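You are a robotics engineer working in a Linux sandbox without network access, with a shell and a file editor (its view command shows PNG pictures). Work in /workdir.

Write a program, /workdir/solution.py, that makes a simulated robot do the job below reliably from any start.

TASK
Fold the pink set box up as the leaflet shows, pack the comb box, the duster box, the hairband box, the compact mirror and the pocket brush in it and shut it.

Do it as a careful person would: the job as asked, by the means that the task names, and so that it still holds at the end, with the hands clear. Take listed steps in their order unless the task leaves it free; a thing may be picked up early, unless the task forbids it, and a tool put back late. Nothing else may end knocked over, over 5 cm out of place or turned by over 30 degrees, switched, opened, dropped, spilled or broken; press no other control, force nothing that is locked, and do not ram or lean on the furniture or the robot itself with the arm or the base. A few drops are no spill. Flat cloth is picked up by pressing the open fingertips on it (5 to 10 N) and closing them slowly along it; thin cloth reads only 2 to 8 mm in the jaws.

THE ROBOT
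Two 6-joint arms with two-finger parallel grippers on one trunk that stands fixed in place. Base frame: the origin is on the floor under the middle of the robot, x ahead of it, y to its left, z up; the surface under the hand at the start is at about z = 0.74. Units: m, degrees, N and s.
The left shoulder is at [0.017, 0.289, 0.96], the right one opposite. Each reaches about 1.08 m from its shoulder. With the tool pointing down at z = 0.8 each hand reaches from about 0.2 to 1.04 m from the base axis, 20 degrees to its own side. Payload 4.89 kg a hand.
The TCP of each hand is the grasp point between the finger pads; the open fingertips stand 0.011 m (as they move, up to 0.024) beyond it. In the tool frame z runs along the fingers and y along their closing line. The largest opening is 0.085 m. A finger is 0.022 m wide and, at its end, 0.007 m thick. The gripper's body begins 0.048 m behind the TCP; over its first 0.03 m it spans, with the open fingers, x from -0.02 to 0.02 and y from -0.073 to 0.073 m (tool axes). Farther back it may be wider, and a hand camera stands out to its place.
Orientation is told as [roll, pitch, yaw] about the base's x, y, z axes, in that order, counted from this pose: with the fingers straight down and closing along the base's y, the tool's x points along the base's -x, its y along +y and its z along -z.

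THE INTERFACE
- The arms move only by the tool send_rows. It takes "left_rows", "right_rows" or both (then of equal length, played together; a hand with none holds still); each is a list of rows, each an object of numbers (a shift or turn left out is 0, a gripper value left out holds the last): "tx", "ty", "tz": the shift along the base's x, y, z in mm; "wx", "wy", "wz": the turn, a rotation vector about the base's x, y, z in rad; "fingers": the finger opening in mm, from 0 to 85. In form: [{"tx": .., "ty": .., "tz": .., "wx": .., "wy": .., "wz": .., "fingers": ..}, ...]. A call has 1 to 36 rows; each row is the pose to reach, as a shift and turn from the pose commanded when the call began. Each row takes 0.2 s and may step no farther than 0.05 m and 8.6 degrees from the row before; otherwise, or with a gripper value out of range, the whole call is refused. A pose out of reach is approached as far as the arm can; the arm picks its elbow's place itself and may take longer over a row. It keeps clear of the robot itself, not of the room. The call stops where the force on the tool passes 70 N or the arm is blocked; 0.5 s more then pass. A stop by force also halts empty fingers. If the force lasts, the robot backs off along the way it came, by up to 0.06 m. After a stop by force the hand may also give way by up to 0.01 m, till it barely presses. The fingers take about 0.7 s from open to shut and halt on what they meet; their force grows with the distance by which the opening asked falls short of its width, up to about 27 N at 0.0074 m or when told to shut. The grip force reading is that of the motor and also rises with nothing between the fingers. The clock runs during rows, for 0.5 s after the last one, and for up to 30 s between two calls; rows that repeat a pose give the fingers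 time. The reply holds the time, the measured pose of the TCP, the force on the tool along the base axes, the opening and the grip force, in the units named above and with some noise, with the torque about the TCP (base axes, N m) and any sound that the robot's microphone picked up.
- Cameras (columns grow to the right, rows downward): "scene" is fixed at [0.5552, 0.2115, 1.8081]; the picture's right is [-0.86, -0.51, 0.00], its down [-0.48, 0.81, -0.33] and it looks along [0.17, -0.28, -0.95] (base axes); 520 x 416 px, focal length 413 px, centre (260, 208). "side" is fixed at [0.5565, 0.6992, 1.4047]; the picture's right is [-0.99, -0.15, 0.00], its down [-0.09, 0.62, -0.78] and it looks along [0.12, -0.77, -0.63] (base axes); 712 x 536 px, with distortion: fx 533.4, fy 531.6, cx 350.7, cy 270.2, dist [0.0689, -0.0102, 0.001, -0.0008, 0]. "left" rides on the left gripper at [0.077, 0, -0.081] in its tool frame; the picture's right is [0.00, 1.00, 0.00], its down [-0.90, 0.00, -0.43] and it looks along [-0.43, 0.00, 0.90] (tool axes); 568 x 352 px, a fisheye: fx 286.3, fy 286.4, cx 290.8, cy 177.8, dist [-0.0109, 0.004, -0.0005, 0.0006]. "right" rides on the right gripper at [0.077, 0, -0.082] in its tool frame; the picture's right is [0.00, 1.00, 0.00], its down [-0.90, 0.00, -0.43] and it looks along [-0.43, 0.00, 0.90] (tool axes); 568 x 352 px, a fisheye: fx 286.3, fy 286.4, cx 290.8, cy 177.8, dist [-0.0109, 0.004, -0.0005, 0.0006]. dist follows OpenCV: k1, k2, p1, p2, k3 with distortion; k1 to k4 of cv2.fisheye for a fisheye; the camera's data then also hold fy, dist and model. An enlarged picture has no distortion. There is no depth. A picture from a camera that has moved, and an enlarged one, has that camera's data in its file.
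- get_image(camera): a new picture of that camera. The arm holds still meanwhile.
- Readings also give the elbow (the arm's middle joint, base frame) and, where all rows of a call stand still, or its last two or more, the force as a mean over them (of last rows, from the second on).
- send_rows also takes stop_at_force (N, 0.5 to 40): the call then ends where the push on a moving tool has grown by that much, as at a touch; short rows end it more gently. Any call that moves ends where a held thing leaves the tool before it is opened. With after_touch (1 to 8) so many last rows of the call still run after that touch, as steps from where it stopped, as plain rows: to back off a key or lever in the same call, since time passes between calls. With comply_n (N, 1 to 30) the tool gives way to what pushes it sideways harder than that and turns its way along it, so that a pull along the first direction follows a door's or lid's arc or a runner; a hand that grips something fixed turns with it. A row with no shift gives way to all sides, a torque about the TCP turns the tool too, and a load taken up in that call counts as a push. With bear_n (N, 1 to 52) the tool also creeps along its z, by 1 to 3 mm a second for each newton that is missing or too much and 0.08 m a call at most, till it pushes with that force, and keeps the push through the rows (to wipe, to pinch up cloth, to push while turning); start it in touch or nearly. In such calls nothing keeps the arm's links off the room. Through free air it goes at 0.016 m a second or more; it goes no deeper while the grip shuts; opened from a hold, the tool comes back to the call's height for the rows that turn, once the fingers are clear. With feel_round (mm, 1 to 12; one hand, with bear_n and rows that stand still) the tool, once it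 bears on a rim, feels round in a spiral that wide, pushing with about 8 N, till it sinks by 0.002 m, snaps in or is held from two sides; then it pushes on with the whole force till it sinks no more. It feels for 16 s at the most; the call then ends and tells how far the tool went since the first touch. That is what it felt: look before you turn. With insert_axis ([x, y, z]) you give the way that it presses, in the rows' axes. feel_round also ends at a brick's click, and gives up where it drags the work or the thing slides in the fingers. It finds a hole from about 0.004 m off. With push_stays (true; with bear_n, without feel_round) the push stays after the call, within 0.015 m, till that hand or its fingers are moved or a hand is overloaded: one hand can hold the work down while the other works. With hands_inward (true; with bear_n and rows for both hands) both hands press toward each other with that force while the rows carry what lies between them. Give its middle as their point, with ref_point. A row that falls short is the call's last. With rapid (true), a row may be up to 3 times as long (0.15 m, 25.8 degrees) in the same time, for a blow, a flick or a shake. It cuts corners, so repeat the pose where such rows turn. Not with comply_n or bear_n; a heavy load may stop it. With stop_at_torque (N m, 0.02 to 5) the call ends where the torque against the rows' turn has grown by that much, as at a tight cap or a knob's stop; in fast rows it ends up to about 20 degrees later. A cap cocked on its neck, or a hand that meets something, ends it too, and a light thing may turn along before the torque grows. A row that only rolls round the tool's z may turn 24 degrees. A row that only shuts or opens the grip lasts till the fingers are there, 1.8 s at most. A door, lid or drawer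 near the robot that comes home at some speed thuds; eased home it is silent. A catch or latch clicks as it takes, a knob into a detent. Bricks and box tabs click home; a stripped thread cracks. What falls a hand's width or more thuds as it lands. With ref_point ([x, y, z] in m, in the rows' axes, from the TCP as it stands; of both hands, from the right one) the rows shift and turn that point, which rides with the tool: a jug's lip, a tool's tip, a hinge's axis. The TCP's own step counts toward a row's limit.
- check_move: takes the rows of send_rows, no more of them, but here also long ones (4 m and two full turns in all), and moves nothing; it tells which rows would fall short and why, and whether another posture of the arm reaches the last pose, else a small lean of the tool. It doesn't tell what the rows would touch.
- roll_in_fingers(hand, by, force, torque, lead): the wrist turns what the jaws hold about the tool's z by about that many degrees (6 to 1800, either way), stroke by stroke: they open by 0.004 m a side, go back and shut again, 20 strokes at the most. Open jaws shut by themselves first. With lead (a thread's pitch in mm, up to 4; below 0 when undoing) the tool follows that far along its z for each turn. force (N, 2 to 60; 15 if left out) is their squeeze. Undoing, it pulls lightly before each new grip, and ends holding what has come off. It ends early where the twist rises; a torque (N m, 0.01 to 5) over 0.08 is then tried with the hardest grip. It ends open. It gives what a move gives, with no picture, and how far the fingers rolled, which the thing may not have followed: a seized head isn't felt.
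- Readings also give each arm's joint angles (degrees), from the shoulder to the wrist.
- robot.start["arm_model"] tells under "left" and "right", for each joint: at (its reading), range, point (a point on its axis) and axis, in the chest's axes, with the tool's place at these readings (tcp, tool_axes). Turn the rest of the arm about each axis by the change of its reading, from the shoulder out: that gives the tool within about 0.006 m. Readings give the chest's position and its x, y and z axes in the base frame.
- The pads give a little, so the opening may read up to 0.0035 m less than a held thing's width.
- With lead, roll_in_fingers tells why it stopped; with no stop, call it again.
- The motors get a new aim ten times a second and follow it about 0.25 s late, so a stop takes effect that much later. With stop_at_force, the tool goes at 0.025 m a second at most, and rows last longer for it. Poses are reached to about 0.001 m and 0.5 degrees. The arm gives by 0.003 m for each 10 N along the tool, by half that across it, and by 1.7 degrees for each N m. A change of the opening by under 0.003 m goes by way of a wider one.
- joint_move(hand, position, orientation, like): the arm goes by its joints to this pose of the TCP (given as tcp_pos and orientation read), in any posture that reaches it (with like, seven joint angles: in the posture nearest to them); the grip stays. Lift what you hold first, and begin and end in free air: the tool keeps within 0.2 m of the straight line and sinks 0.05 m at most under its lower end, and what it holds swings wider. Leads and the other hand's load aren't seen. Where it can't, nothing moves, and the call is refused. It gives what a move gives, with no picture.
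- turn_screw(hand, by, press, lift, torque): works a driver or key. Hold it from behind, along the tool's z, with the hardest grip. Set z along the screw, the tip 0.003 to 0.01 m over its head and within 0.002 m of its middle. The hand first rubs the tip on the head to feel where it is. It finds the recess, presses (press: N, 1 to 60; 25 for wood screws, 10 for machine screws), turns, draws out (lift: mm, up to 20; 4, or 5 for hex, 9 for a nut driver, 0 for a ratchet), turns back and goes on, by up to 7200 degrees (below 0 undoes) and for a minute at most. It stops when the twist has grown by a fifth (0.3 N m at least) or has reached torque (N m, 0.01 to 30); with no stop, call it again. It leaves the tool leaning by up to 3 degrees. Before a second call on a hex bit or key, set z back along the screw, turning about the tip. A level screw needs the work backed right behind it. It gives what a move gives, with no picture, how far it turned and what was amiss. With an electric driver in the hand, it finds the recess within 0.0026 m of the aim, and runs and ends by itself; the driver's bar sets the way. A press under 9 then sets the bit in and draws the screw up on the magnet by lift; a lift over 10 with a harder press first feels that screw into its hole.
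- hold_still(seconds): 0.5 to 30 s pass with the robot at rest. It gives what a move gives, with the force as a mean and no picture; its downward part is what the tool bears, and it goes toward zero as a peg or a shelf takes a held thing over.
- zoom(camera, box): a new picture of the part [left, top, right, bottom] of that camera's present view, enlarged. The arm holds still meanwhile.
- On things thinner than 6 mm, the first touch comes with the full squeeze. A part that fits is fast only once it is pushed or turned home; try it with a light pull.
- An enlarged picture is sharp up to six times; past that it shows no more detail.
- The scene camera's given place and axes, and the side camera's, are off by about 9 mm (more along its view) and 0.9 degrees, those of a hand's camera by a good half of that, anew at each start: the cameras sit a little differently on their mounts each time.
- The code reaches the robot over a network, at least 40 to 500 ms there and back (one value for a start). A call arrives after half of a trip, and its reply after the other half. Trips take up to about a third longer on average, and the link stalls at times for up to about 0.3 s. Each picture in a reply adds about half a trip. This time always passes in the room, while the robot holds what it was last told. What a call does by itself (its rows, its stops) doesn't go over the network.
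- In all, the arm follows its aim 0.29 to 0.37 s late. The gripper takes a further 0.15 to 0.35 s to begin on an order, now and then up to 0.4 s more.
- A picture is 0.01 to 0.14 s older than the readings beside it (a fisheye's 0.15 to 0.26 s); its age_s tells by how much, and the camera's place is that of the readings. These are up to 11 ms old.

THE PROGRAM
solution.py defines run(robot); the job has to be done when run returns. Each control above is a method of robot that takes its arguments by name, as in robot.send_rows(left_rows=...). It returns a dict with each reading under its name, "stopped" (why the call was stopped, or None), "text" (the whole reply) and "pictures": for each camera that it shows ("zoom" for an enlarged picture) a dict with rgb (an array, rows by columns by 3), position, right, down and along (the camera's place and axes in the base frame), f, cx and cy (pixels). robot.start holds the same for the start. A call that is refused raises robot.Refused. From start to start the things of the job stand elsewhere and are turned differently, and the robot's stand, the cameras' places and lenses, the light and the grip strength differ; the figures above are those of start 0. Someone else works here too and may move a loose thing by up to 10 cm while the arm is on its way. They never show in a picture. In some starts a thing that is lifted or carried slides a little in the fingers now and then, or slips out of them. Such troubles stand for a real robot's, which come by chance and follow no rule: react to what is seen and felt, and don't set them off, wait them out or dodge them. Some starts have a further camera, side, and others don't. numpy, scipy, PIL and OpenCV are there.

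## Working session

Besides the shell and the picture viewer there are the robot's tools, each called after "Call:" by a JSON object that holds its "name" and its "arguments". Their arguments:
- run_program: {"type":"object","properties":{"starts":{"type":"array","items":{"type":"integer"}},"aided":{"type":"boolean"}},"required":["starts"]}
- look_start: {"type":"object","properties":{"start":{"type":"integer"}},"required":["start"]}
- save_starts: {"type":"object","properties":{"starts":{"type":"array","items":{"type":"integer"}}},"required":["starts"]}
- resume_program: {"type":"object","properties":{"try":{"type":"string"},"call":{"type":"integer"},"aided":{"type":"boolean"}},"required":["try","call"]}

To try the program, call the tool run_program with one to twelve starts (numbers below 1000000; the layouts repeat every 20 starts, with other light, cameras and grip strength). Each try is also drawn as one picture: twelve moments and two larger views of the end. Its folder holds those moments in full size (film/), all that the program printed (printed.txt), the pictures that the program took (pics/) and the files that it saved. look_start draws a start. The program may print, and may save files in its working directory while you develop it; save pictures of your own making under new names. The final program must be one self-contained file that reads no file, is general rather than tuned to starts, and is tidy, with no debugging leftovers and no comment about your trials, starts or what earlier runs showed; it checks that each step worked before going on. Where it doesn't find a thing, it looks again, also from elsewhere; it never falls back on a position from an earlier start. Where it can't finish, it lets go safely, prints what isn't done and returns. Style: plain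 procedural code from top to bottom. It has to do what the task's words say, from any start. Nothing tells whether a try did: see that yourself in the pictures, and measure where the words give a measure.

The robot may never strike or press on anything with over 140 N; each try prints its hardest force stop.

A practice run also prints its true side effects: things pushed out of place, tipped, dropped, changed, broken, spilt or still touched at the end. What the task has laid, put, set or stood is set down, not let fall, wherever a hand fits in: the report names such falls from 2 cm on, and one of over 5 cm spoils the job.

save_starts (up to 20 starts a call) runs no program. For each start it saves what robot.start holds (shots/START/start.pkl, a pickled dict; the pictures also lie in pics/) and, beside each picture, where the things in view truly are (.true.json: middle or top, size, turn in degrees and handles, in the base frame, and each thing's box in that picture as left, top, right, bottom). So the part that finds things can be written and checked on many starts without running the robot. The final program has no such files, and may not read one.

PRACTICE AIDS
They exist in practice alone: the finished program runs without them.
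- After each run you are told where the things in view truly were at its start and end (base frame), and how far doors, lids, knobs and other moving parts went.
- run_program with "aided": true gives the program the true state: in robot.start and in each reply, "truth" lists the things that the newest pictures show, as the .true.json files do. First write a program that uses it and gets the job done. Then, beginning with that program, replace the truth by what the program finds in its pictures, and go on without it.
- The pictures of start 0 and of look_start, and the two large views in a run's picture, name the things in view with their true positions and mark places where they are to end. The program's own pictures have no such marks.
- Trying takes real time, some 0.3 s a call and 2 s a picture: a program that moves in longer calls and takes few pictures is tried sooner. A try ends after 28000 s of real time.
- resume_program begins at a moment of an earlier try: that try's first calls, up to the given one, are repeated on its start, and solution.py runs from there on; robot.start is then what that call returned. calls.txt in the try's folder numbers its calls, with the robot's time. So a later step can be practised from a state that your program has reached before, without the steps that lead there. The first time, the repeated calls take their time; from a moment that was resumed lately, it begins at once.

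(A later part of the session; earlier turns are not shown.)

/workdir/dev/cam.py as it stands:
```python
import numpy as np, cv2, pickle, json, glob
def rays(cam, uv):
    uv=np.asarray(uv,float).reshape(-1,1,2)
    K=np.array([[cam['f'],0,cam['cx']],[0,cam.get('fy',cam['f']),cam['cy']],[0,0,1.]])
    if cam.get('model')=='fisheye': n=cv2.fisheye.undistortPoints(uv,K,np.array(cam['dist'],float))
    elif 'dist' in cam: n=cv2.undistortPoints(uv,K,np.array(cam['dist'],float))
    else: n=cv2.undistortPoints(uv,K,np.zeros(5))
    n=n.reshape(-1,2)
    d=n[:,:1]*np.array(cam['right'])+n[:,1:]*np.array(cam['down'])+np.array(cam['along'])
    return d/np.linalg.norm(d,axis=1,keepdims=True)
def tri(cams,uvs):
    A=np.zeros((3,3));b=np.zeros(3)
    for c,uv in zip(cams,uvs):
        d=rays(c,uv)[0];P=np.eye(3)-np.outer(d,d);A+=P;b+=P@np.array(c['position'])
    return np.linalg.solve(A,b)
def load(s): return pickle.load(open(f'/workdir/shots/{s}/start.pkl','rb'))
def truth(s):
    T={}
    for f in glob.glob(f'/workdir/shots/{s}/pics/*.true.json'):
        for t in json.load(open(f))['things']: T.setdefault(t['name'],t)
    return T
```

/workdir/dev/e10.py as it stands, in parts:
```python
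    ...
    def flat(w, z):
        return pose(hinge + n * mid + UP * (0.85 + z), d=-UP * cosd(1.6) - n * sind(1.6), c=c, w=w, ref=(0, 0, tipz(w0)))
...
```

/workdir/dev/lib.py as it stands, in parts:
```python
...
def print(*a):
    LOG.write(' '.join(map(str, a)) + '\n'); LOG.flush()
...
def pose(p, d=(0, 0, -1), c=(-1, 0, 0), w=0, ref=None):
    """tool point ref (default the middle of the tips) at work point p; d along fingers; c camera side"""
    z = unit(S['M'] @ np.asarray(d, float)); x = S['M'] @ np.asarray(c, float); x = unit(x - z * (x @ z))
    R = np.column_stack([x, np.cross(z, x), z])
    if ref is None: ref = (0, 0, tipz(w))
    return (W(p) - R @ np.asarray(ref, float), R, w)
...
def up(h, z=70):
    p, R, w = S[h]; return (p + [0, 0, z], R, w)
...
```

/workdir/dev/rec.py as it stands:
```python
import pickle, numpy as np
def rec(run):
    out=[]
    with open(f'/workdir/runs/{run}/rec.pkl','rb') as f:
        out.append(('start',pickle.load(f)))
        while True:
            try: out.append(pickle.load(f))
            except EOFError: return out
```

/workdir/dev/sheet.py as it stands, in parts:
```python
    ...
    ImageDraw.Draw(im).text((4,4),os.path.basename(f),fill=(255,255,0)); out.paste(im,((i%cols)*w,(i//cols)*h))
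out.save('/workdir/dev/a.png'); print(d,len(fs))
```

```bash
mkdir -p /workdir/src; cd /workdir; cat > src/a_model.py <<'E'
"""Fold the pink set box, pack the five travel items in it and shut it.

Lengths are in mm and angles in degrees. Work points are given in the box frame: the origin is on
the table under the middle of the box's base, X points away from the robot, Y toward the lid, Z up.
The "front" hand works on the side of the front wall, the "back" hand on the side of the lid.
"""
import re

import cv2
import numpy as np
from scipy.spatial.transform import Rotation

UP = np.array([0.0, 0.0, 1.0])
HANDS = ('left', 'right')
ARM_BASE = {'left': np.array([60.0, 420.0]), 'right': np.array([60.0, -420.0])}
TOOL_DOWN = np.diag([-1.0, 1.0, -1.0])
NEAR, FRONT, BACK = (-1, 0, 0), (0, -1, 0), (0, 1, 0)
SIDES = {'far': 1, 'near': -1}

# What is known so far: x, y, heading of each thing, each crease's angle, each camera's mounting error.
EST = {}
# The robot, its last reply, the hands' roles and the poses last commanded.
STATE = {}


class Failed(Exception):
    """A step cannot be finished."""


def sind(angle):
    return np.sin(np.radians(angle))


def cosd(angle):
    return np.cos(np.radians(angle))


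def unit(vector):
    return np.asarray(vector, float) / np.linalg.norm(vector)


def heading(vector):
    return np.degrees(np.arctan2(vector[1], vector[0]))


def wrap(angle):
    return (angle + 180) % 360 - 180


# ---------------------------------------------------------------- shapes of the box and the items

def both_sides(half):
    return half + [(-x, y) for x, y in half[::-1]]


# Panel: parent, a point of its crease, the way it points when flat, its outline when flat.
PANELS = {
    'base': (None, (0, 0), (0, 1), both_sides([(106, -84.6), (106, 84.6)])),
    'front wall': ('base', (0, -84.6), (0, -1), both_sides([(106, -84.6), (106, -136.8)])),
    'wall top': ('front wall', (0, -136.8), (0, -1), both_sides([(104.3, -136.8), (104.3, -141.3)])),
    'inner wall': ('wall top', (0, -141.3), (0, -1), both_sides(
        [(104.3, -141.3), (101.5, -192.5), (75, -192.5), (73, -194.8), (44, -194.8), (42, -192.5)])),
    'back wall': ('base', (0, 84.6), (0, 1), both_sides([(106, 84.6), (106, 136.7)])),
    'lid': ('back wall', (0, 136.7), (0, 1), both_sides([(103.5, 136.7), (103.5, 298.6)])),
    'flap': ('lid', (0, 298.6), (0, 1), both_sides([(98, 298.6), (87, 344)])),
}
for side, s in SIDES.items():
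    PANELS[side + ' wall'] = ('base', (106 * s, 0), (s, 0), [
        (x * s, y) for x, y in [(106, -82.3), (158.4, -82.3), (158.4, 82.3), (106, 82.3)]])
    PANELS[side + ' front ear'] = (side + ' wall', (0, -82.3), (0, -1), [
        (x * s, y) for x, y in [(108, -82.3), (108, -143), (147, -143), (156.8, -123), (156.8, -82.3)]])
    PANELS[side + ' back ear'] = (side + ' wall', (0, 82.3), (0, 1), [
        (x * s, y) for x, y in [(108, 82.3), (108, 138.5), (147, 138.5), (156.8, 119), (156.8, 82.3)]])
    PANELS[side + ' wing'] = ('lid', (102.5 * s, 0), (s, 0), [
        (x * s, y) for x, y in [(102.5, 142), (114, 145.5), (125, 152.5), (138, 169), (148, 190), (148, 277.5),
                                (102.5, 293.6)]])


def oblong(length, width):
    return [(length / 2 * x, width / 2 * y) for x, y in ((1, 1), (-1, 1), (-1, -1), (1, -1))]


def oval(length, width, middle=0):
    return [(middle + length / 2 * cosd(a), width / 2 * sind(a)) for a in range(0, 360, 20)]


# Item: length, width and height, and the outlines and heights of its parts.
ITEMS = {
    'comb box': ((96, 30, 16), [(oblong(96, 30), 16)]),
    'duster box': ((84, 28, 26), [(oblong(84, 28), 26)]),
    'hairband box': ((52, 40, 22), [(oblong(52, 40), 22)]),
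    'compact mirror': ((55, 55, 17), [(oval(55, 55), 16)]),
    'pocket brush': ((102, 40, 25), [(oval(62, 40, 20), 13), (oblong(102, 17), 13)]),
}


def frame(thing='box', place=None):
    """Origin and axes of a thing in the base frame."""
    x, y, angle = EST[thing] if place is None else place
    along, across = np.array([cosd(angle), sind(angle), 0]), np.array([sind(angle), -cosd(angle), 0])
    axes = (across * STATE['mirror'], along) if thing == 'box' else (along, -across)
    return np.array([x, y, STATE['table']]), np.column_stack(axes + (UP,))


def to_base(points, thing='box', place=None):
    origin, axes = frame(thing, place)
    return origin + np.asarray(points, float) @ axes.T


def to_work(points, place=None):
    origin, axes = frame('box', place)
    return (np.asarray(points, float) - origin) @ axes


def beads(corners, spacing=5):
    """Points all round a polygon."""
    corners = np.asarray(corners, float)
    return np.vstack([np.linspace(a, b, int(np.linalg.norm(b - a) / spacing) + 1, endpoint=False)
                      for a, b in zip(corners, np.roll(corners, -1, axis=0))])


PANEL_BEADS = {name: beads([(x, y, 0) for x, y in panel[3]]) for name, panel in PANELS.items()}
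ITEM_BEADS = {name: [] for name in ITEMS}
for name, (_, parts) in ITEMS.items():
    for corners, height in parts:
        ITEM_BEADS[name] += [beads([(x, y, z) for x, y in corners], 3) for z in np.linspace(0, height, 4)]


def faces(thing):
    """The thing's flat faces in the base frame, as it is believed to lie and to be folded."""
    if thing != 'box':
        return [to_base(points, thing) for points in ITEM_BEADS[thing]]
    placed = {None: (np.eye(3), 0.85 * UP)}
    for name, (parent, crease, outward, _) in PANELS.items():
        turn = cv2.Rodrigues(np.radians(EST[name][0]) * np.array([outward[1], -outward[0], 0.0]))[0]
        rotation, shift = placed[parent]
        crease = np.array(crease + (0,), float)
        placed[name] = (rotation @ turn, shift + rotation @ (crease - turn @ crease))
    return [to_base(PANEL_BEADS[name] @ placed[name][0].T + placed[name][1]) for name in PANELS]


def set_folds(angles):
    EST.update({name: np.array([float(angle)]) for name, angle in angles.items()})

E
cat > src/b_vision.py <<'E'

# ---------------------------------------------------------------- pictures

def project(picture, points):
    """Pixels of base-frame points, allowing for the camera's mounting error."""
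    error = EST[picture['camera']]
    axes = np.column_stack([picture['right'], picture['down'], picture['along']])
    origin = 1000 * np.asarray(picture['position']) + axes @ error[:3]
    seen = (points - origin) @ (axes @ cv2.Rodrigues(np.radians(error[3:]))[0])
    if picture.get('model') == 'fisheye':
        radius = np.hypot(seen[..., 0], seen[..., 1]) + 1e-9
        angle = np.arctan2(radius, seen[..., 2])
        scale = angle * np.polyval(list(picture['dist'])[::-1] + [1], angle ** 2) / radius
    else:
        scale = 1 / seen[..., 2]
    return seen[..., :2] * scale[..., None] * [picture['f'], picture.get('fy', picture['f'])] + [
        picture['cx'] - 0.5, picture['cy'] - 0.5]


def sample(image, pixels):
    return cv2.remap(image.astype(np.float32), pixels.astype(np.float32), None, cv2.INTER_LINEAR)


def tints(picture):
    """Brightness, magenta against green, and red against blue, of each pixel."""
    if 'tints' not in picture:
        smooth = cv2.GaussianBlur(picture['rgb'].astype(np.float32), (0, 0), 0.8)
        red, green, blue = np.moveaxis(np.log(smooth + 4), 2, 0)
        picture['tints'] = smooth.max(axis=2), (red + blue) / 2 - green, red - blue
    return picture['tints']


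def colour_mask(picture, thing):
    bright, magenta, warm = tints(picture)
    if thing == 'table':
        return (magenta < -0.12) & (bright < 150)
    if thing == 'box':
        return (magenta > 0.07) & (warm > 0.05) & (bright > 70)


def silhouette(picture, thing):
    image = np.zeros(picture['rgb'].shape[:2], np.uint8)
    for face in faces(thing):
        cv2.fillPoly(image, [np.round(16 * project(picture, face)).astype(np.int32)], 1, shift=4)
    return image


def find_edges(picture, thing, reach):
    """Match the thing's expected outline to the picture.

    Gives the matched points' indices, their outward normals, the pixels where the edge
    really is, and how many points were looked for.
    """
    rings = [project(picture, face) for face in faces(thing)]
    pixels = np.vstack(rings)
    normals = np.vstack([np.roll(ring, -1, axis=0) - ring for ring in rings])[:, ::-1] * [1, -1]
    normals /= np.linalg.norm(normals, axis=1, keepdims=True) + 1e-9
    covered = sample(silhouette(picture, thing), pixels[:, None] + normals[:, None] * np.array([[-3], [3]])) > 0.3
    normals[covered[:, 1]] *= -1
    in_view = ((pixels > 6) & (pixels < np.array(picture['rgb'].shape[1::-1]) - 7)).all(axis=1)
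    index = np.flatnonzero((covered[:, 0] != covered[:, 1]) & in_view)
    if not len(index):
        return index, normals[index], pixels[index], 0
    steps = np.arange(-reach - 3, reach + 3.1, 0.5)
    probes = pixels[index, None] + normals[index, None] * steps[:, None]
    mask = colour_mask(picture, thing)
    inside = sample(mask, probes)
    level = sample(picture['rgb'][..., 0] / 255 if thing == 'box' else cv2.blur(mask * 1.0, (3, 3)), probes)
    drop = (level[:, 4:-8] - level[:, 8:-4]) * (inside[:, :-12] > 0.5) * (inside[:, 12:] < 0.5)
    steps = steps[6:-6]
    best = np.argmax(drop * (1 - 0.5 * np.abs(steps) / reach), axis=1)
    weight = np.clip(drop, 0, 1) ** 2 * (np.abs(steps - steps[best, None]) <= 1.5)
    offset = (weight @ steps) / (weight.sum(axis=1) + 1e-9)
    found = drop[np.arange(len(best)), best] > 0.08
    edge = pixels[index] + normals[index] * offset[:, None]
    return index[found], normals[index][found], edge[found], len(index)


def fit(thing, pictures, free, reaches=(12, 8, 5, 3, 3)):
    """Adjust the free estimates (name: how far off each number may be) till the outline fits.

    Gives the share of the outline in view that the pictures bear out.
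    """
    slots = [(name, i) for name, spread in free.items() for i in range(len(spread))]
    spread = np.concatenate(list(free.values())).astype(float)
    EST.update({name: EST[name].copy() for name in free})
    moved, support = np.zeros(len(slots)), 0
    for reach in reaches:
        matches = [find_edges(picture, thing, reach) for picture in pictures]

        def misfit():
            points = np.vstack(faces(thing))
            return np.concatenate([((project(picture, points[index]) - edge) * normals).sum(axis=1)
                                   for picture, (index, normals, edge, _) in zip(pictures, matches)])

        errors = misfit()
        slopes = np.zeros((len(errors), len(slots)))
        for k, (name, i) in enumerate(slots):
            EST[name][i] += 0.01
            slopes[:, k] = (misfit() - errors) / 0.01
            EST[name][i] -= 0.01
        step = np.zeros(len(slots))
        for scale in (reach / 2, reach / 3, reach / 4, reach / 5):
            weighted = slopes.T / (1 + ((errors + slopes @ step) / scale) ** 2) ** 2 / (1 + reach / 3)
            step = -np.linalg.solve(weighted @ slopes + np.diag(spread ** -2), weighted @ errors + moved / spread ** 2)
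        for (name, i), change in zip(slots, step):
            EST[name][i] += change
        moved += step
        support = (np.abs(errors + slopes @ step) < 1.5).sum() / max(20, sum(match[3] for match in matches))
    return support


def plan_grid(middle, half, spacing, height):
    """Base-frame points of a square, level grid."""
    ticks = np.arange(-half, half + 1, spacing)
    x, y = np.meshgrid(middle[0] + ticks, middle[1] + ticks)
    return np.dstack([x, y, np.full(x.shape, STATE['table'] + height)])


def middle_and_axis(points):
    spread = np.cov(points[:, :2].T)
    return points[:, :2].mean(axis=0), heading([spread[0, 0] - spread[1, 1], 2 * spread[0, 1]]) / 2


def search(thing, picture, middle, half):
    """Look for the thing anywhere within half of middle. Gives the support for the best place found."""
    spacing, height = (4, 0) if thing == 'box' else (1.5, ITEMS[thing][0][2] / 2)
    grid = plan_grid(middle, half, spacing, height)
    pixels = project(picture, grid)
    area = 130000 if thing == 'box' else ITEMS[thing][0][0] * ITEMS[thing][0][1]
    mask = (sample(colour_mask(picture, thing), pixels) > 0.5).astype(np.uint8)
    count, labels, stats, _ = cv2.connectedComponentsWithStats(mask)
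    best, best_place = 0, EST[thing]
    for label in range(1, count):
        if not 0.25 < stats[label, cv2.CC_STAT_AREA] * spacing ** 2 / area < 2.5:
            continue
        centre, axis = middle_and_axis(grid[labels == label])
        for turn in (0, 180):
            EST[thing] = np.array([centre[0], centre[1], axis + turn])
            for _ in range(2):
                drawn = grid[sample(silhouette(picture, thing), pixels) > 0.5]
                if len(drawn):
                    EST[thing][:2] += centre - drawn[:, :2].mean(axis=0)
            reaches = (30, 24, 18, 12, 8, 5, 3, 3) if thing == 'box' else (10, 7, 5, 3, 3)
            support = fit(thing, [picture], {thing: (50, 50, 30)}, reaches)
            if support > best:
                best, best_place = support, EST[thing]
    EST[thing] = best_place
    return best

E
cat > dev/t1.py <<'E'
import sys, time; sys.path.insert(0,'/workdir/dev')
from cam import load, truth
from PIL import Image
exec(open('/workdir/src/a_model.py').read()); exec(open('/workdir/src/b_vision.py').read())
def reset():
    EST.clear(); STATE.update(mirror=1, table=740.0); set_folds({n:0 for n in PANELS})
    for c in ('left','right','scene'): EST[c]=np.zeros(6)
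    for n in list(ITEMS)+['box']: EST[n]=np.zeros(3)
def true_box(T):
    P={'right side': (106.1, 0), 'left side': (-106.1, 0), 'front wall': (0, -84.6), 'back wall': (0, 84.6)}
    P2={'lid': (0, 136.7), 'lid flap': (0, 298.6), 'left lid wing': (-102.5, 218.1), 'right lid wing': (102.5, 218.1), 'wall top': (0, -136.8), 'inner wall': (0, -141.3)}
    T={n[13:]:t for n,t in T.items() if n.startswith('pink set box')}
    if '' not in T: return None
    A=[(0,0)]; B=[T['']['centre'][:2]]
    for n,t in T.items():
        if n in P: A.append(P[n]); B.append(t['pivot'][:2])
        elif n in P2 and t['pivot'][2]<0.7425: A.append(P2[n]); B.append(t['pivot'][:2])
    A=np.array(A,float); B=np.array(B)*1000; a0=np.radians(T['']['yaw']); a=A-A.mean(0); b=B-B.mean(0); w=3600.
    yaw=np.arctan2((a[:,0]*b[:,1]-a[:,1]*b[:,0]).sum()+w*np.sin(a0),(a*b).sum()+w*np.cos(a0))
    R=np.array([[np.cos(yaw),-np.sin(yaw)],[np.sin(yaw),np.cos(yaw)]]); c=B.mean(0)-R@A.mean(0)
    return np.array([c[0],c[1],wrap(np.degrees(yaw)+90)])
def scene(s):
    reset(); st=load(s); T=truth(s); pic=dict(st['pictures']['scene'],camera='scene')
    sup=search('box',pic,(700,0),600); tb=true_box(T); e=EST['box']-tb; e[2]=wrap(e[2])
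    STATE['mirror']=np.sign(sind(tb[2]))
    EST['scene']=np.zeros(6); EST['box']=tb
    sup2=fit('box',[pic],{'scene':(9,9,12,1,1,1)},(16,12,8,5,3,3))
    return pic,T,sup,e,sup2
if __name__=='__main__':
    for s in list(range(20))+list(range(200,220)):
        t=time.time(); pic,T,sup,e,sup2=scene(s)
        print(s,f'{sup:.2f}',e.round(1),f'{sup2:.2f}',EST['scene'].round(1),f'{time.time()-t:.1f}s')
E
python3 dev/t1.py
```

```text
0 0.71 [-25.5  -6.2  -0.1] 0.88 [-1.6 -1.  11.7  0.3 -1.3  0.1] 0.2s
1 0.78 [ -2.5 -17.   -0.1] 0.84 [ 4.3 -0.   6.8 -0.   0.7 -0.3] 0.2s
2 0.89 [ 16.2 -12.4  -0.6] 0.90 [-3.8  2.3  3.7 -0.8 -0.3 -0.6] 0.2s
3 0.80 [-6.4 -6.1  0. ] 0.90 [-0.1  0.6 -8.5  0.4 -0.4 -0.1] 0.1s
4 0.88 [ 1.  -3.9  0.1] 0.88 [ 3.8 -2.2 -0.6 -0.3 -0.3  0.1] 0.2s
5 0.82 [-21.   15.3   0.7] 0.81 [ 2.4 -5.6  2.   0.9  0.2  0.7] 0.2s
6 0.98 [-7.5 13.3 -0.9] 0.98 [-0.1  3.6 -7.6  0.2 -0.9 -0.7] 0.2s
7 0.92 [13.2  1.   0.1] 0.93 [ 0.6 -5.3  9.5  0.3 -0.1  0.2] 0.2s
8 0.97 [16.8  6.1 -0.2] 0.96 [ 1.4  1.7 -5.  -0.8 -0.  -0.1] 0.1s
9 0.99 [12.7 -5.9  0.4] 0.99 [-2.5  0.7  2.8 -0.6  0.3  0.4] 0.1s
10 0.97 [-12.3   4.2   0.7] 0.98 [-1.7 -2.5 10.8  0.4  0.   0.7] 0.1s
11 0.99 [ 14.5 -19.8   0.1] 0.99 [ -3.8   1.9 -12.3  -0.9  -0.2   0. ] 0.1s
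12 0.91 [ 6.8 -7.4 -0.2] 0.92 [-3.4  2.4  2.9 -0.3  0.1 -0.1] 0.1s
13 0.88 [  7.  -17.5  -0.6] 0.87 [-5.3 -3.3 10.2  0.  -0.7 -0.4] 0.1s
14 0.98 [ 1.2 12.3  0.3] 0.99 [-1.2  0.8  0.8 -0.5  0.3  0.2] 0.1s
15 0.79 [ 3.9 -8.8  1. ] 0.99 [ -7.4   1.1 -13.   -0.1   0.1   1. ] 0.1s
16 0.48 [ 20.8 -10.8   0.4] 0.97 [ -3.4  -1.2 -29.6  -0.6  -0.7   0.7] 0.1s
17 0.76 [-2.4 22.  -0. ] 1.00 [ 6.6  3.2  5.6 -0.9  0.3 -0.1] 0.1s
18 0.98 [ -2.8 -12.3   0.4] 0.99 [ 1.3  0.7  5.5 -0.3  0.5  0.3] 0.1s
19 0.94 [-6.7 -8.1 -0.1] 0.94 [-1.  -3.4 -0.4  0.1 -0.4 -0. ] 0.1s
200 0.89 [-2.   1.2 -0.1] 0.97 [ 1.5  0.1 12.9 -0.   0.1 -0.2] 0.1s
201 0.80 [  1.6 -19.3   0.4] 0.96 [ 6.3 -2.8 16.2  0.3  0.4  0.3] 0.1s
202 0.95 [12.2  1.1  0.9] 0.96 [ 2.1  3.7 -8.4 -0.1  0.4  0.8] 0.1s
203 0.93 [-6.9  7.7  0.9] 0.93 [1.2 0.5 7.5 0.4 0.4 0.8] 0.1s
204 0.92 [12.3 -3.7  0.2] 0.92 [ 1.2 -0.2 -1.6 -0.5  0.2  0.1] 0.1s
205 0.83 [-11.   23.2  -0.2] 0.84 [ 5.4 -5.7 14.9  0.6  0.6 -0.3] 0.1s
206 0.79 [ 18.4 -14.9  -0.6] 0.80 [-3.4  1.3 -5.8 -0.4 -0.9 -0.4] 0.1s
207 0.93 [ -3.  -16.2  -0. ] 0.93 [ 0.8 -1.9 -5.9  0.4  0.4 -0.1] 0.1s
208 0.86 [ 27.6 -10.1  -0.2] 0.94 [  2.5   3.7 -15.2  -1.    0.5  -0.3] 0.1s
209 0.87 [ 8.1 -0.8 -0.5] 0.95 [ 1.8 -0.1 10.1  0.1  0.3 -0.5] 0.1s
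210 0.91 [12.3 -3.9  0.5] 0.92 [ 0.5 -0.7 -2.5 -0.4  0.   0.4] 0.2s
211 0.93 [-9.  -5.2 -0.8] 0.99 [-5.5 -0.5 -6.4  0.4 -0.1 -0.8] 0.1s
212 0.78 [-3.2 -4.6 -0.1] 0.93 [-2.9 -0.2 12.1  0.1  0.   0.1] 0.2s
213 0.94 [-1.3 -4.  -0.9] 0.94 [-3.  -2.4  2.7 -0.  -0.1 -0.9] 0.1s
214 0.69 [-0.6 11.6  0.6] 0.98 [-0.7 -0.1 10.4 -0.2  0.7  0.4] 0.1s
215 0.48 [-7.8 -6.7  0.3] 0.99 [  3.6  -0.1 -21.2  -0.    0.2   0.2] 0.1s
216 0.88 [ 11.7 -15.3  -0.1] 0.91 [-5.3  4.4  3.8 -0.6  0.  -0.2] 0.1s
217 0.98 [-7.6  2.7  0.9] 0.98 [-2.7 -2.6  2.2  0.3  0.3  0.8] 0.1s
218 0.97 [ 7.8 -8.7 -0.2] 1.00 [-4.5 -0.3  4.1 -0.3 -0.3 -0.1] 0.2s
219 0.89 [-12.7   3.9   0.2] 0.90 [-3.2 -3.6  1.2  0.4  0.4  0.1] 0.2s
```

```bash
cd /workdir; cat > dev/t2.py <<'E'
exec(open('/workdir/dev/t1.py').read().split("if __name__")[0])
ims=[]; stats={n:[] for n in list(ITEMS)+['box','table','leaf']}
for s in list(range(20))+list(range(200,220)):
    pic,T,sup,e,sup2=scene(s)
    b,m,w=tints(pic)
    sil=cv2.erode(silhouette(pic,'box'),np.ones((5,5)))>0; sil&=colour_mask(pic,'box')
    ref=np.array([np.median(x[sil]) for x in (b,m,w)]); stats['box'].append(ref)
    tm=colour_mask(pic,'table'); stats['table'].append([np.median(x[tm]) for x in (b,m,w)])
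    for n in ITEMS:
        if n in T:
            EST[n]=np.array([T[n]['centre'][0]*1000,T[n]['centre'][1]*1000,T[n]['yaw']])
            k=(silhouette(pic,n)>0)
            if k.sum()<10: continue
            k&=b>=np.percentile(b[k],50)
            stats[n].append([np.median(b[k])/ref[0],np.median(m[k])-ref[1],np.median(w[k])-ref[2]])
    if s<20:
        g=plan_grid((750,0),700,3.5,0)
        im=sample(pic['rgb'],project(pic,g)).astype(np.uint8)[:,57:-57]
        im=np.ascontiguousarray(np.rot90(im[::-1],1))
        for x in (400,500,600,700,800,900,1000):
            r=int((1250-x)/3.5); cv2.line(im,(0,r),(12,r),(255,255,0)); cv2.putText(im,str(x),(14,r+4),0,0.35,(255,255,0))
        for sy in (-1,1): cv2.circle(im,(int((700-420*sy)/3.5),int((1250-60)/3.5)),int(900/3.5),(0,255,255))
        cv2.putText(im,str(s),(350,25),0,0.8,(255,255,0),2); ims.append(im)
Image.fromarray(np.vstack([np.hstack(ims[i*5:i*5+5]) for i in range(4)])).save('dev/a.png')
for n,v in stats.items():
    if len(v): print(n,len(v),np.percentile(np.array(v),[0,10,50,90,100],axis=0).T.round(2).tolist())
E
python3 dev/t2.py
```

```text
comb box 40 [[0.18, 0.85, 0.93, 1.0, 1.05], [-0.26, -0.17, -0.16, -0.14, -0.1], [-0.73, -0.27, -0.23, -0.2, -0.11]]
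duster box 40 [[0.88, 0.9, 0.97, 1.04, 1.1], [-0.3, -0.28, -0.27, -0.26, -0.21], [-0.2, 0.03, 0.14, 0.18, 0.19]]
hairband box 40 [[0.45, 0.59, 0.9, 1.0, 1.03], [-0.25, -0.21, -0.2, -0.18, -0.13], [-0.75, -0.6, -0.58, -0.45, -0.2]]
compact mirror 40 [[0.37, 0.74, 0.98, 1.05, 1.1], [-0.25, -0.15, 0.04, 0.09, 0.11], [-0.67, -0.49, -0.42, -0.28, -0.21]]
pocket brush 40 [[0.43, 0.48, 0.57, 0.7, 1.11], [-0.64, -0.59, -0.47, -0.16, -0.12], [-1.04, -0.99, -0.77, -0.22, -0.17]]
box 40 [[200.93, 210.06, 232.02, 253.89, 254.48], [0.09, 0.13, 0.16, 0.18, 0.19], [0.2, 0.23, 0.3, 0.39, 0.63]]
table 40 [[47.02, 50.52, 56.39, 63.63, 74.19], [-0.35, -0.34, -0.32, -0.3, -0.29], [-0.18, -0.14, -0.05, 0.07, 0.35]]
```

View /workdir/dev/a.png

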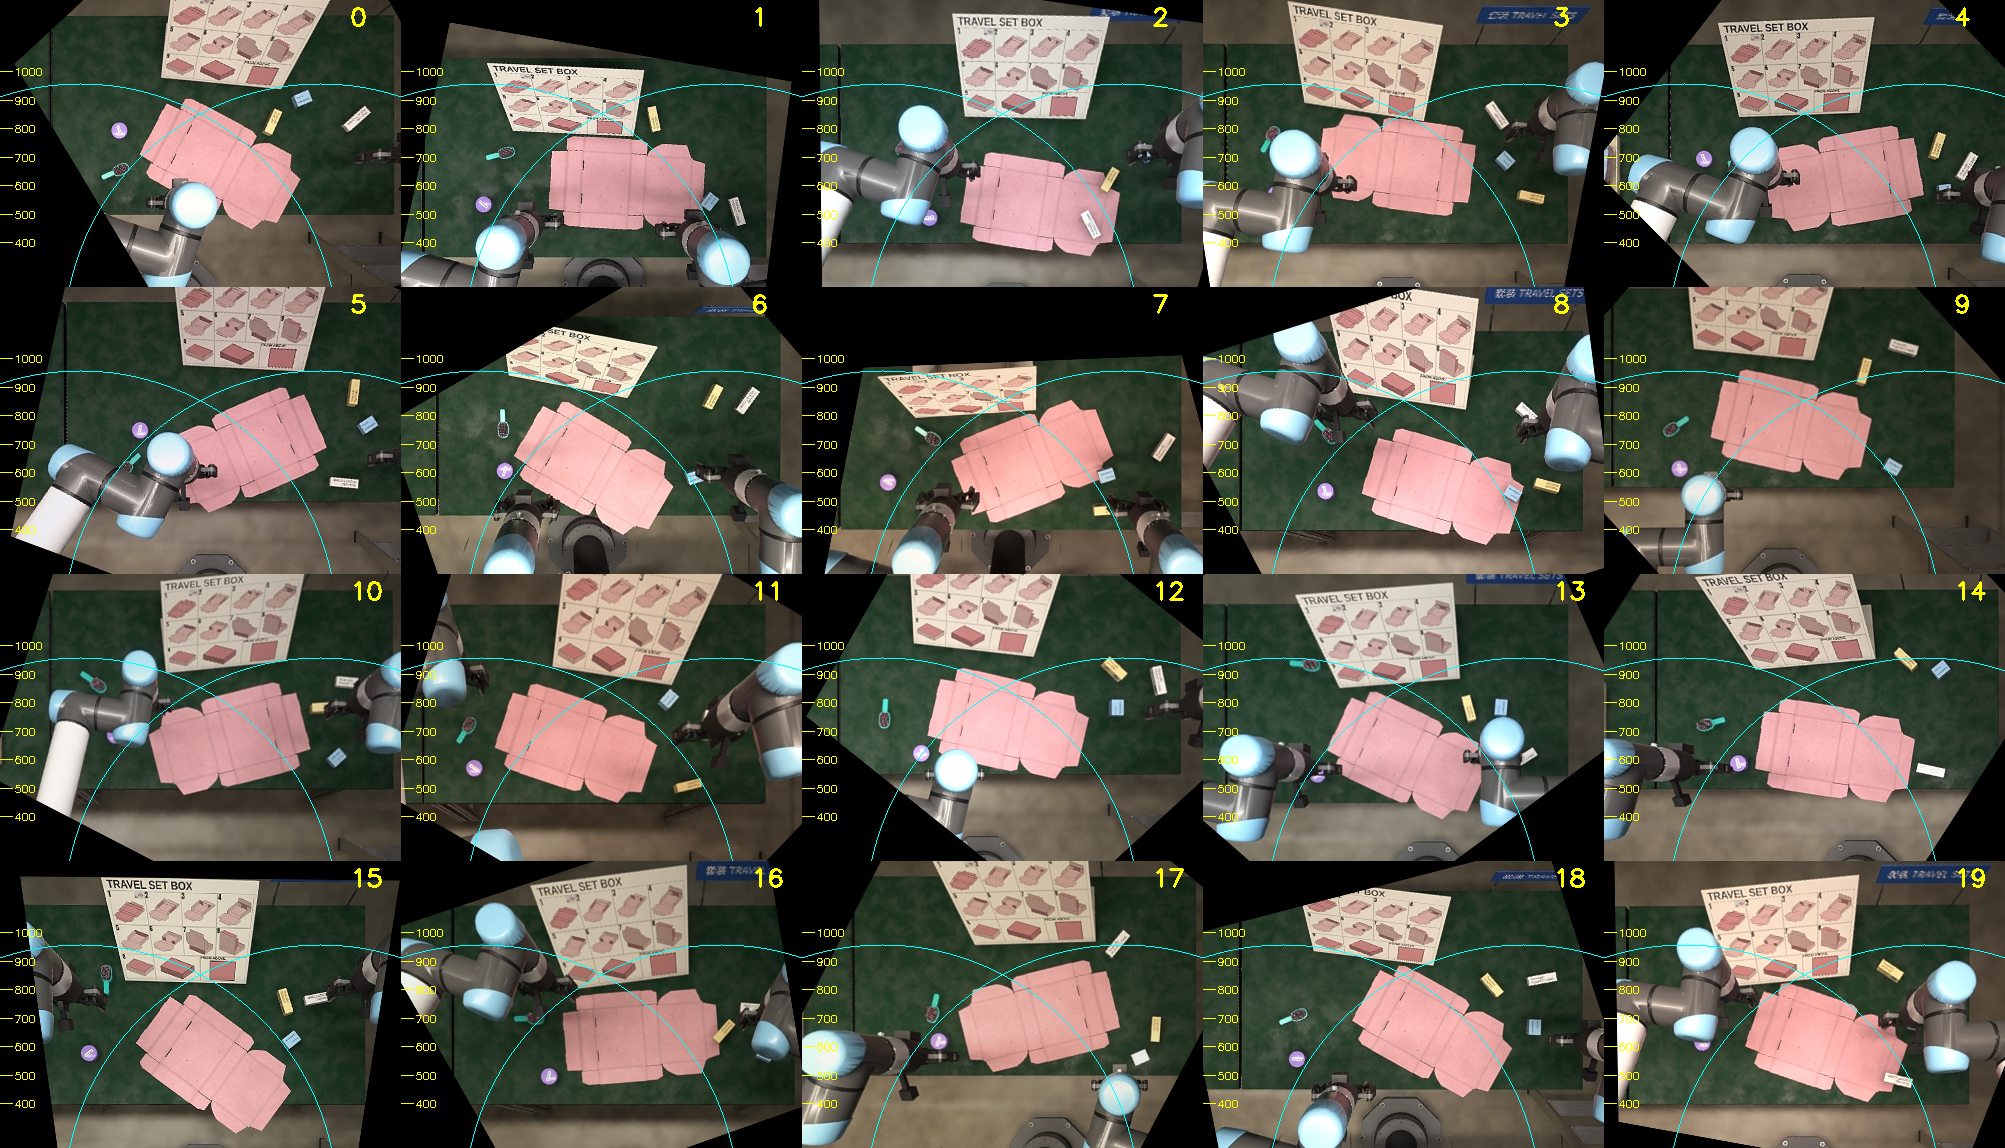

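```bash
cd /workdir; python3 - <<'E'
import sys; sys.path.insert(0,'dev')
from rec import rec
import numpy as np, glob, os
for d in sorted(glob.glob('runs/03*')):
    R=rec(os.path.basename(d)); last={}; pose=None; out=[]
    for i,(m,r) in enumerate(R):
        if isinstance(r,str): continue
        if 'right_tcp_pos' in r: pose=(np.round(r['left_tcp_pos'],2),np.round(r['right_tcp_pos'],2),r['time_s'])
        for t in r.get('truth',[]):
            if t['name'] in ('comb box','duster box','hairband box','compact mirror','pocket brush','pink set box'):
                p=np.array(t['centre'][:2]+[t['yaw']/1000.])
                if t['name'] in last and np.linalg.norm(p[:2]-last[t['name']][0][:2])>0.02 and i<14: out.append((i,last[t['name']][1],t['name'],last[t['name']][0].round(3).tolist(),p.round(3).tolist(),pose[2]))
                last[t['name']]=(p,i)
    print(d,out)
E
grep -h "err=" runs/032_start54/log.txt | head -12 | cut -c1-220; cat runs/032_start54/printed.txt | head
```

```text
runs/030_start14 []
runs/030_start34 []
runs/030_start54 []
runs/030_start74 []
runs/031_start114 [(5, 4, 'comb box', [0.563, -0.443, 0.078], [0.554, -0.512, 0.078], 10.2)]
runs/031_start134 [(5, 4, 'comb box', [0.563, -0.443, 0.078], [0.553, -0.513, 0.078], 8.8)]
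runs/031_start14 [(3, 2, 'comb box', [0.564, -0.443, 0.078], [0.563, -0.514, 0.081], 5.5)]
runs/031_start154 [(3, 2, 'comb box', [0.564, -0.443, 0.078], [0.572, -0.491, 0.086], 5.0), (4, 3, 'comb box', [0.572, -0.491, 0.086], [0.577, -0.529, 0.09], 6.8)]
runs/031_start34 [(5, 4, 'comb box', [0.559, -0.442, 0.078], [0.551, -0.515, 0.078], 9.2)]
runs/031_start54 [(5, 4, 'comb box', [0.563, -0.443, 0.078], [0.553, -0.511, 0.078], 9.3)]
runs/031_start74 [(5, 4, 'comb box', [0.564, -0.443, 0.078], [0.554, -0.512, 0.078], 10.3)]
runs/031_start94 [(5, 4, 'comb box', [0.563, -0.443, 0.078], [0.554, -0.513, 0.078], 9.3)]
runs/032_start14 [(5, 4, 'comb box', [0.563, -0.443, 0.078], [0.553, -0.511, 0.078], 10.0)]
runs/032_start34 [(5, 4, 'comb box', [0.56, -0.442, 0.078], [0.551, -0.514, 0.078], 9.2)]
runs/032_start54 [(3, 2, 'comb box', [0.564, -0.443, 0.078], [0.54, -0.506, 0.08], 5.1), (4, 3, 'comb box', [0.54, -0.506, 0.08], [0.53, -0.532, 0.08], 6.9)]
runs/032_start74 [(5, 4, 'comb box', [0.564, -0.443, 0.078], [0.553, -0.512, 0.078], 10.3)]
[1] t=3.4 rt=4  r err=[-0.3 -0.2  1.1] 0.3deg w=56.4 Fl=[ 0.2 -0.3 -0.3] Fr=[ 0.2  0.1 -0.4]
[3] t=5.1 rt=17  r err=[-0.7  0.1  1.6] 0.2deg w=56.4 Fl=[-0.6 -1.  -0.8] Fr=[-0.2 -0.3 -0.6]
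[4] t=6.9 rt=20 grip comb box r err=[-0.8  0.   1.5] 0.2deg w=18.2 Fl=[-0.1 -0.2 -0.1] Fr=[ 0. -0. -0.]
[5] t=9.3 rt=23 set r err=[ 0.2 -0.2 13.1] 0.4deg w=19.1 Fl=[-0.6 -0.   0.5] Fr=[-3.5 -0.6 32.3]
[6] t=11.8 rt=28  r err=[ 0.2  0.  13.6] 0.8deg w=25.4 Fl=[0. 0. 0.] Fr=[ 0.  -0.1  0.2]
[7] t=13.2 rt=31 left it r err=[-1.5  1.7  0.6] 0.1deg w=25.4 Fl=[-0.1  0.1  0. ] Fr=[-0.1  0.  -0.7]
[8] t=16.0 rt=34  l err=[ 0.1 -1.7 -0.7] 0.0deg w=0.0 r err=[ 0.2 -1.3 -1.5] 0.2deg w=0.1 Fl=[ 0.1 -0.3 -0.4] Fr=[ 0.8  0.2 -0.4]
[9] t=18.2 rt=37 hold r err=[-1.4 -0.2  8.2] 0.3deg w=0.1 Fl=[ 0.  -0.1 -0.2] Fr=[-5.6  4.3 20.7]
[10] t=21.5 rt=46  l err=[ 0.6 -0.8  1.9] 0.1deg w=0.0 Fl=[ 0.3 -0.4  2.5] Fr=[-5.2  2.1 21.1]
[11] t=23.7 rt=51  l err=[ 3.5 -0.5  2.5] 0.6deg w=0.0 Fl=[ 7.8 -0.3  3.7] Fr=[-5.9  2.2 21.7]
[12] t=27.5 rt=62 over l err=[ 2.2 -1.1  4.3] 0.5deg w=0.0 Fl=[ 8.7 -2.2  4.6] Fr=[-6.   1.7 21.7]
[14] t=35.7 rt=80  l err=[-1.1  1.2 -0.1] 0.1deg w=0.0 Fl=[ 1.1 -0.5  0.8] Fr=[-5.7  2.4 20.7]
```

```bash
cd /workdir; cat > dev/t3.py <<'E'
exec(open('/workdir/dev/t1.py').read().split("if __name__")[0])
from rec import rec
ims=[]
for run in ('032_start34','032_start74','031_start94','031_start134'):
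    R=rec(run); k=0
    for m,r in R:
        if m=='get_image' and not isinstance(r,str):
            for c in ('left','right'):
                if c in r['pictures']:
                    k+=1
                    if k>1: ims.append(r['pictures'][c]['rgb'][:300,130:450])
    while len(ims)%5: ims.append(ims[-1]*0)
ims=[i for i in ims]
Image.fromarray(np.vstack([np.hstack(ims[i*5:i*5+5]) for i in range(len(ims)//5)])).save('dev/a.png')
E
python3 dev/t3.py
```

```text
(no output)
```

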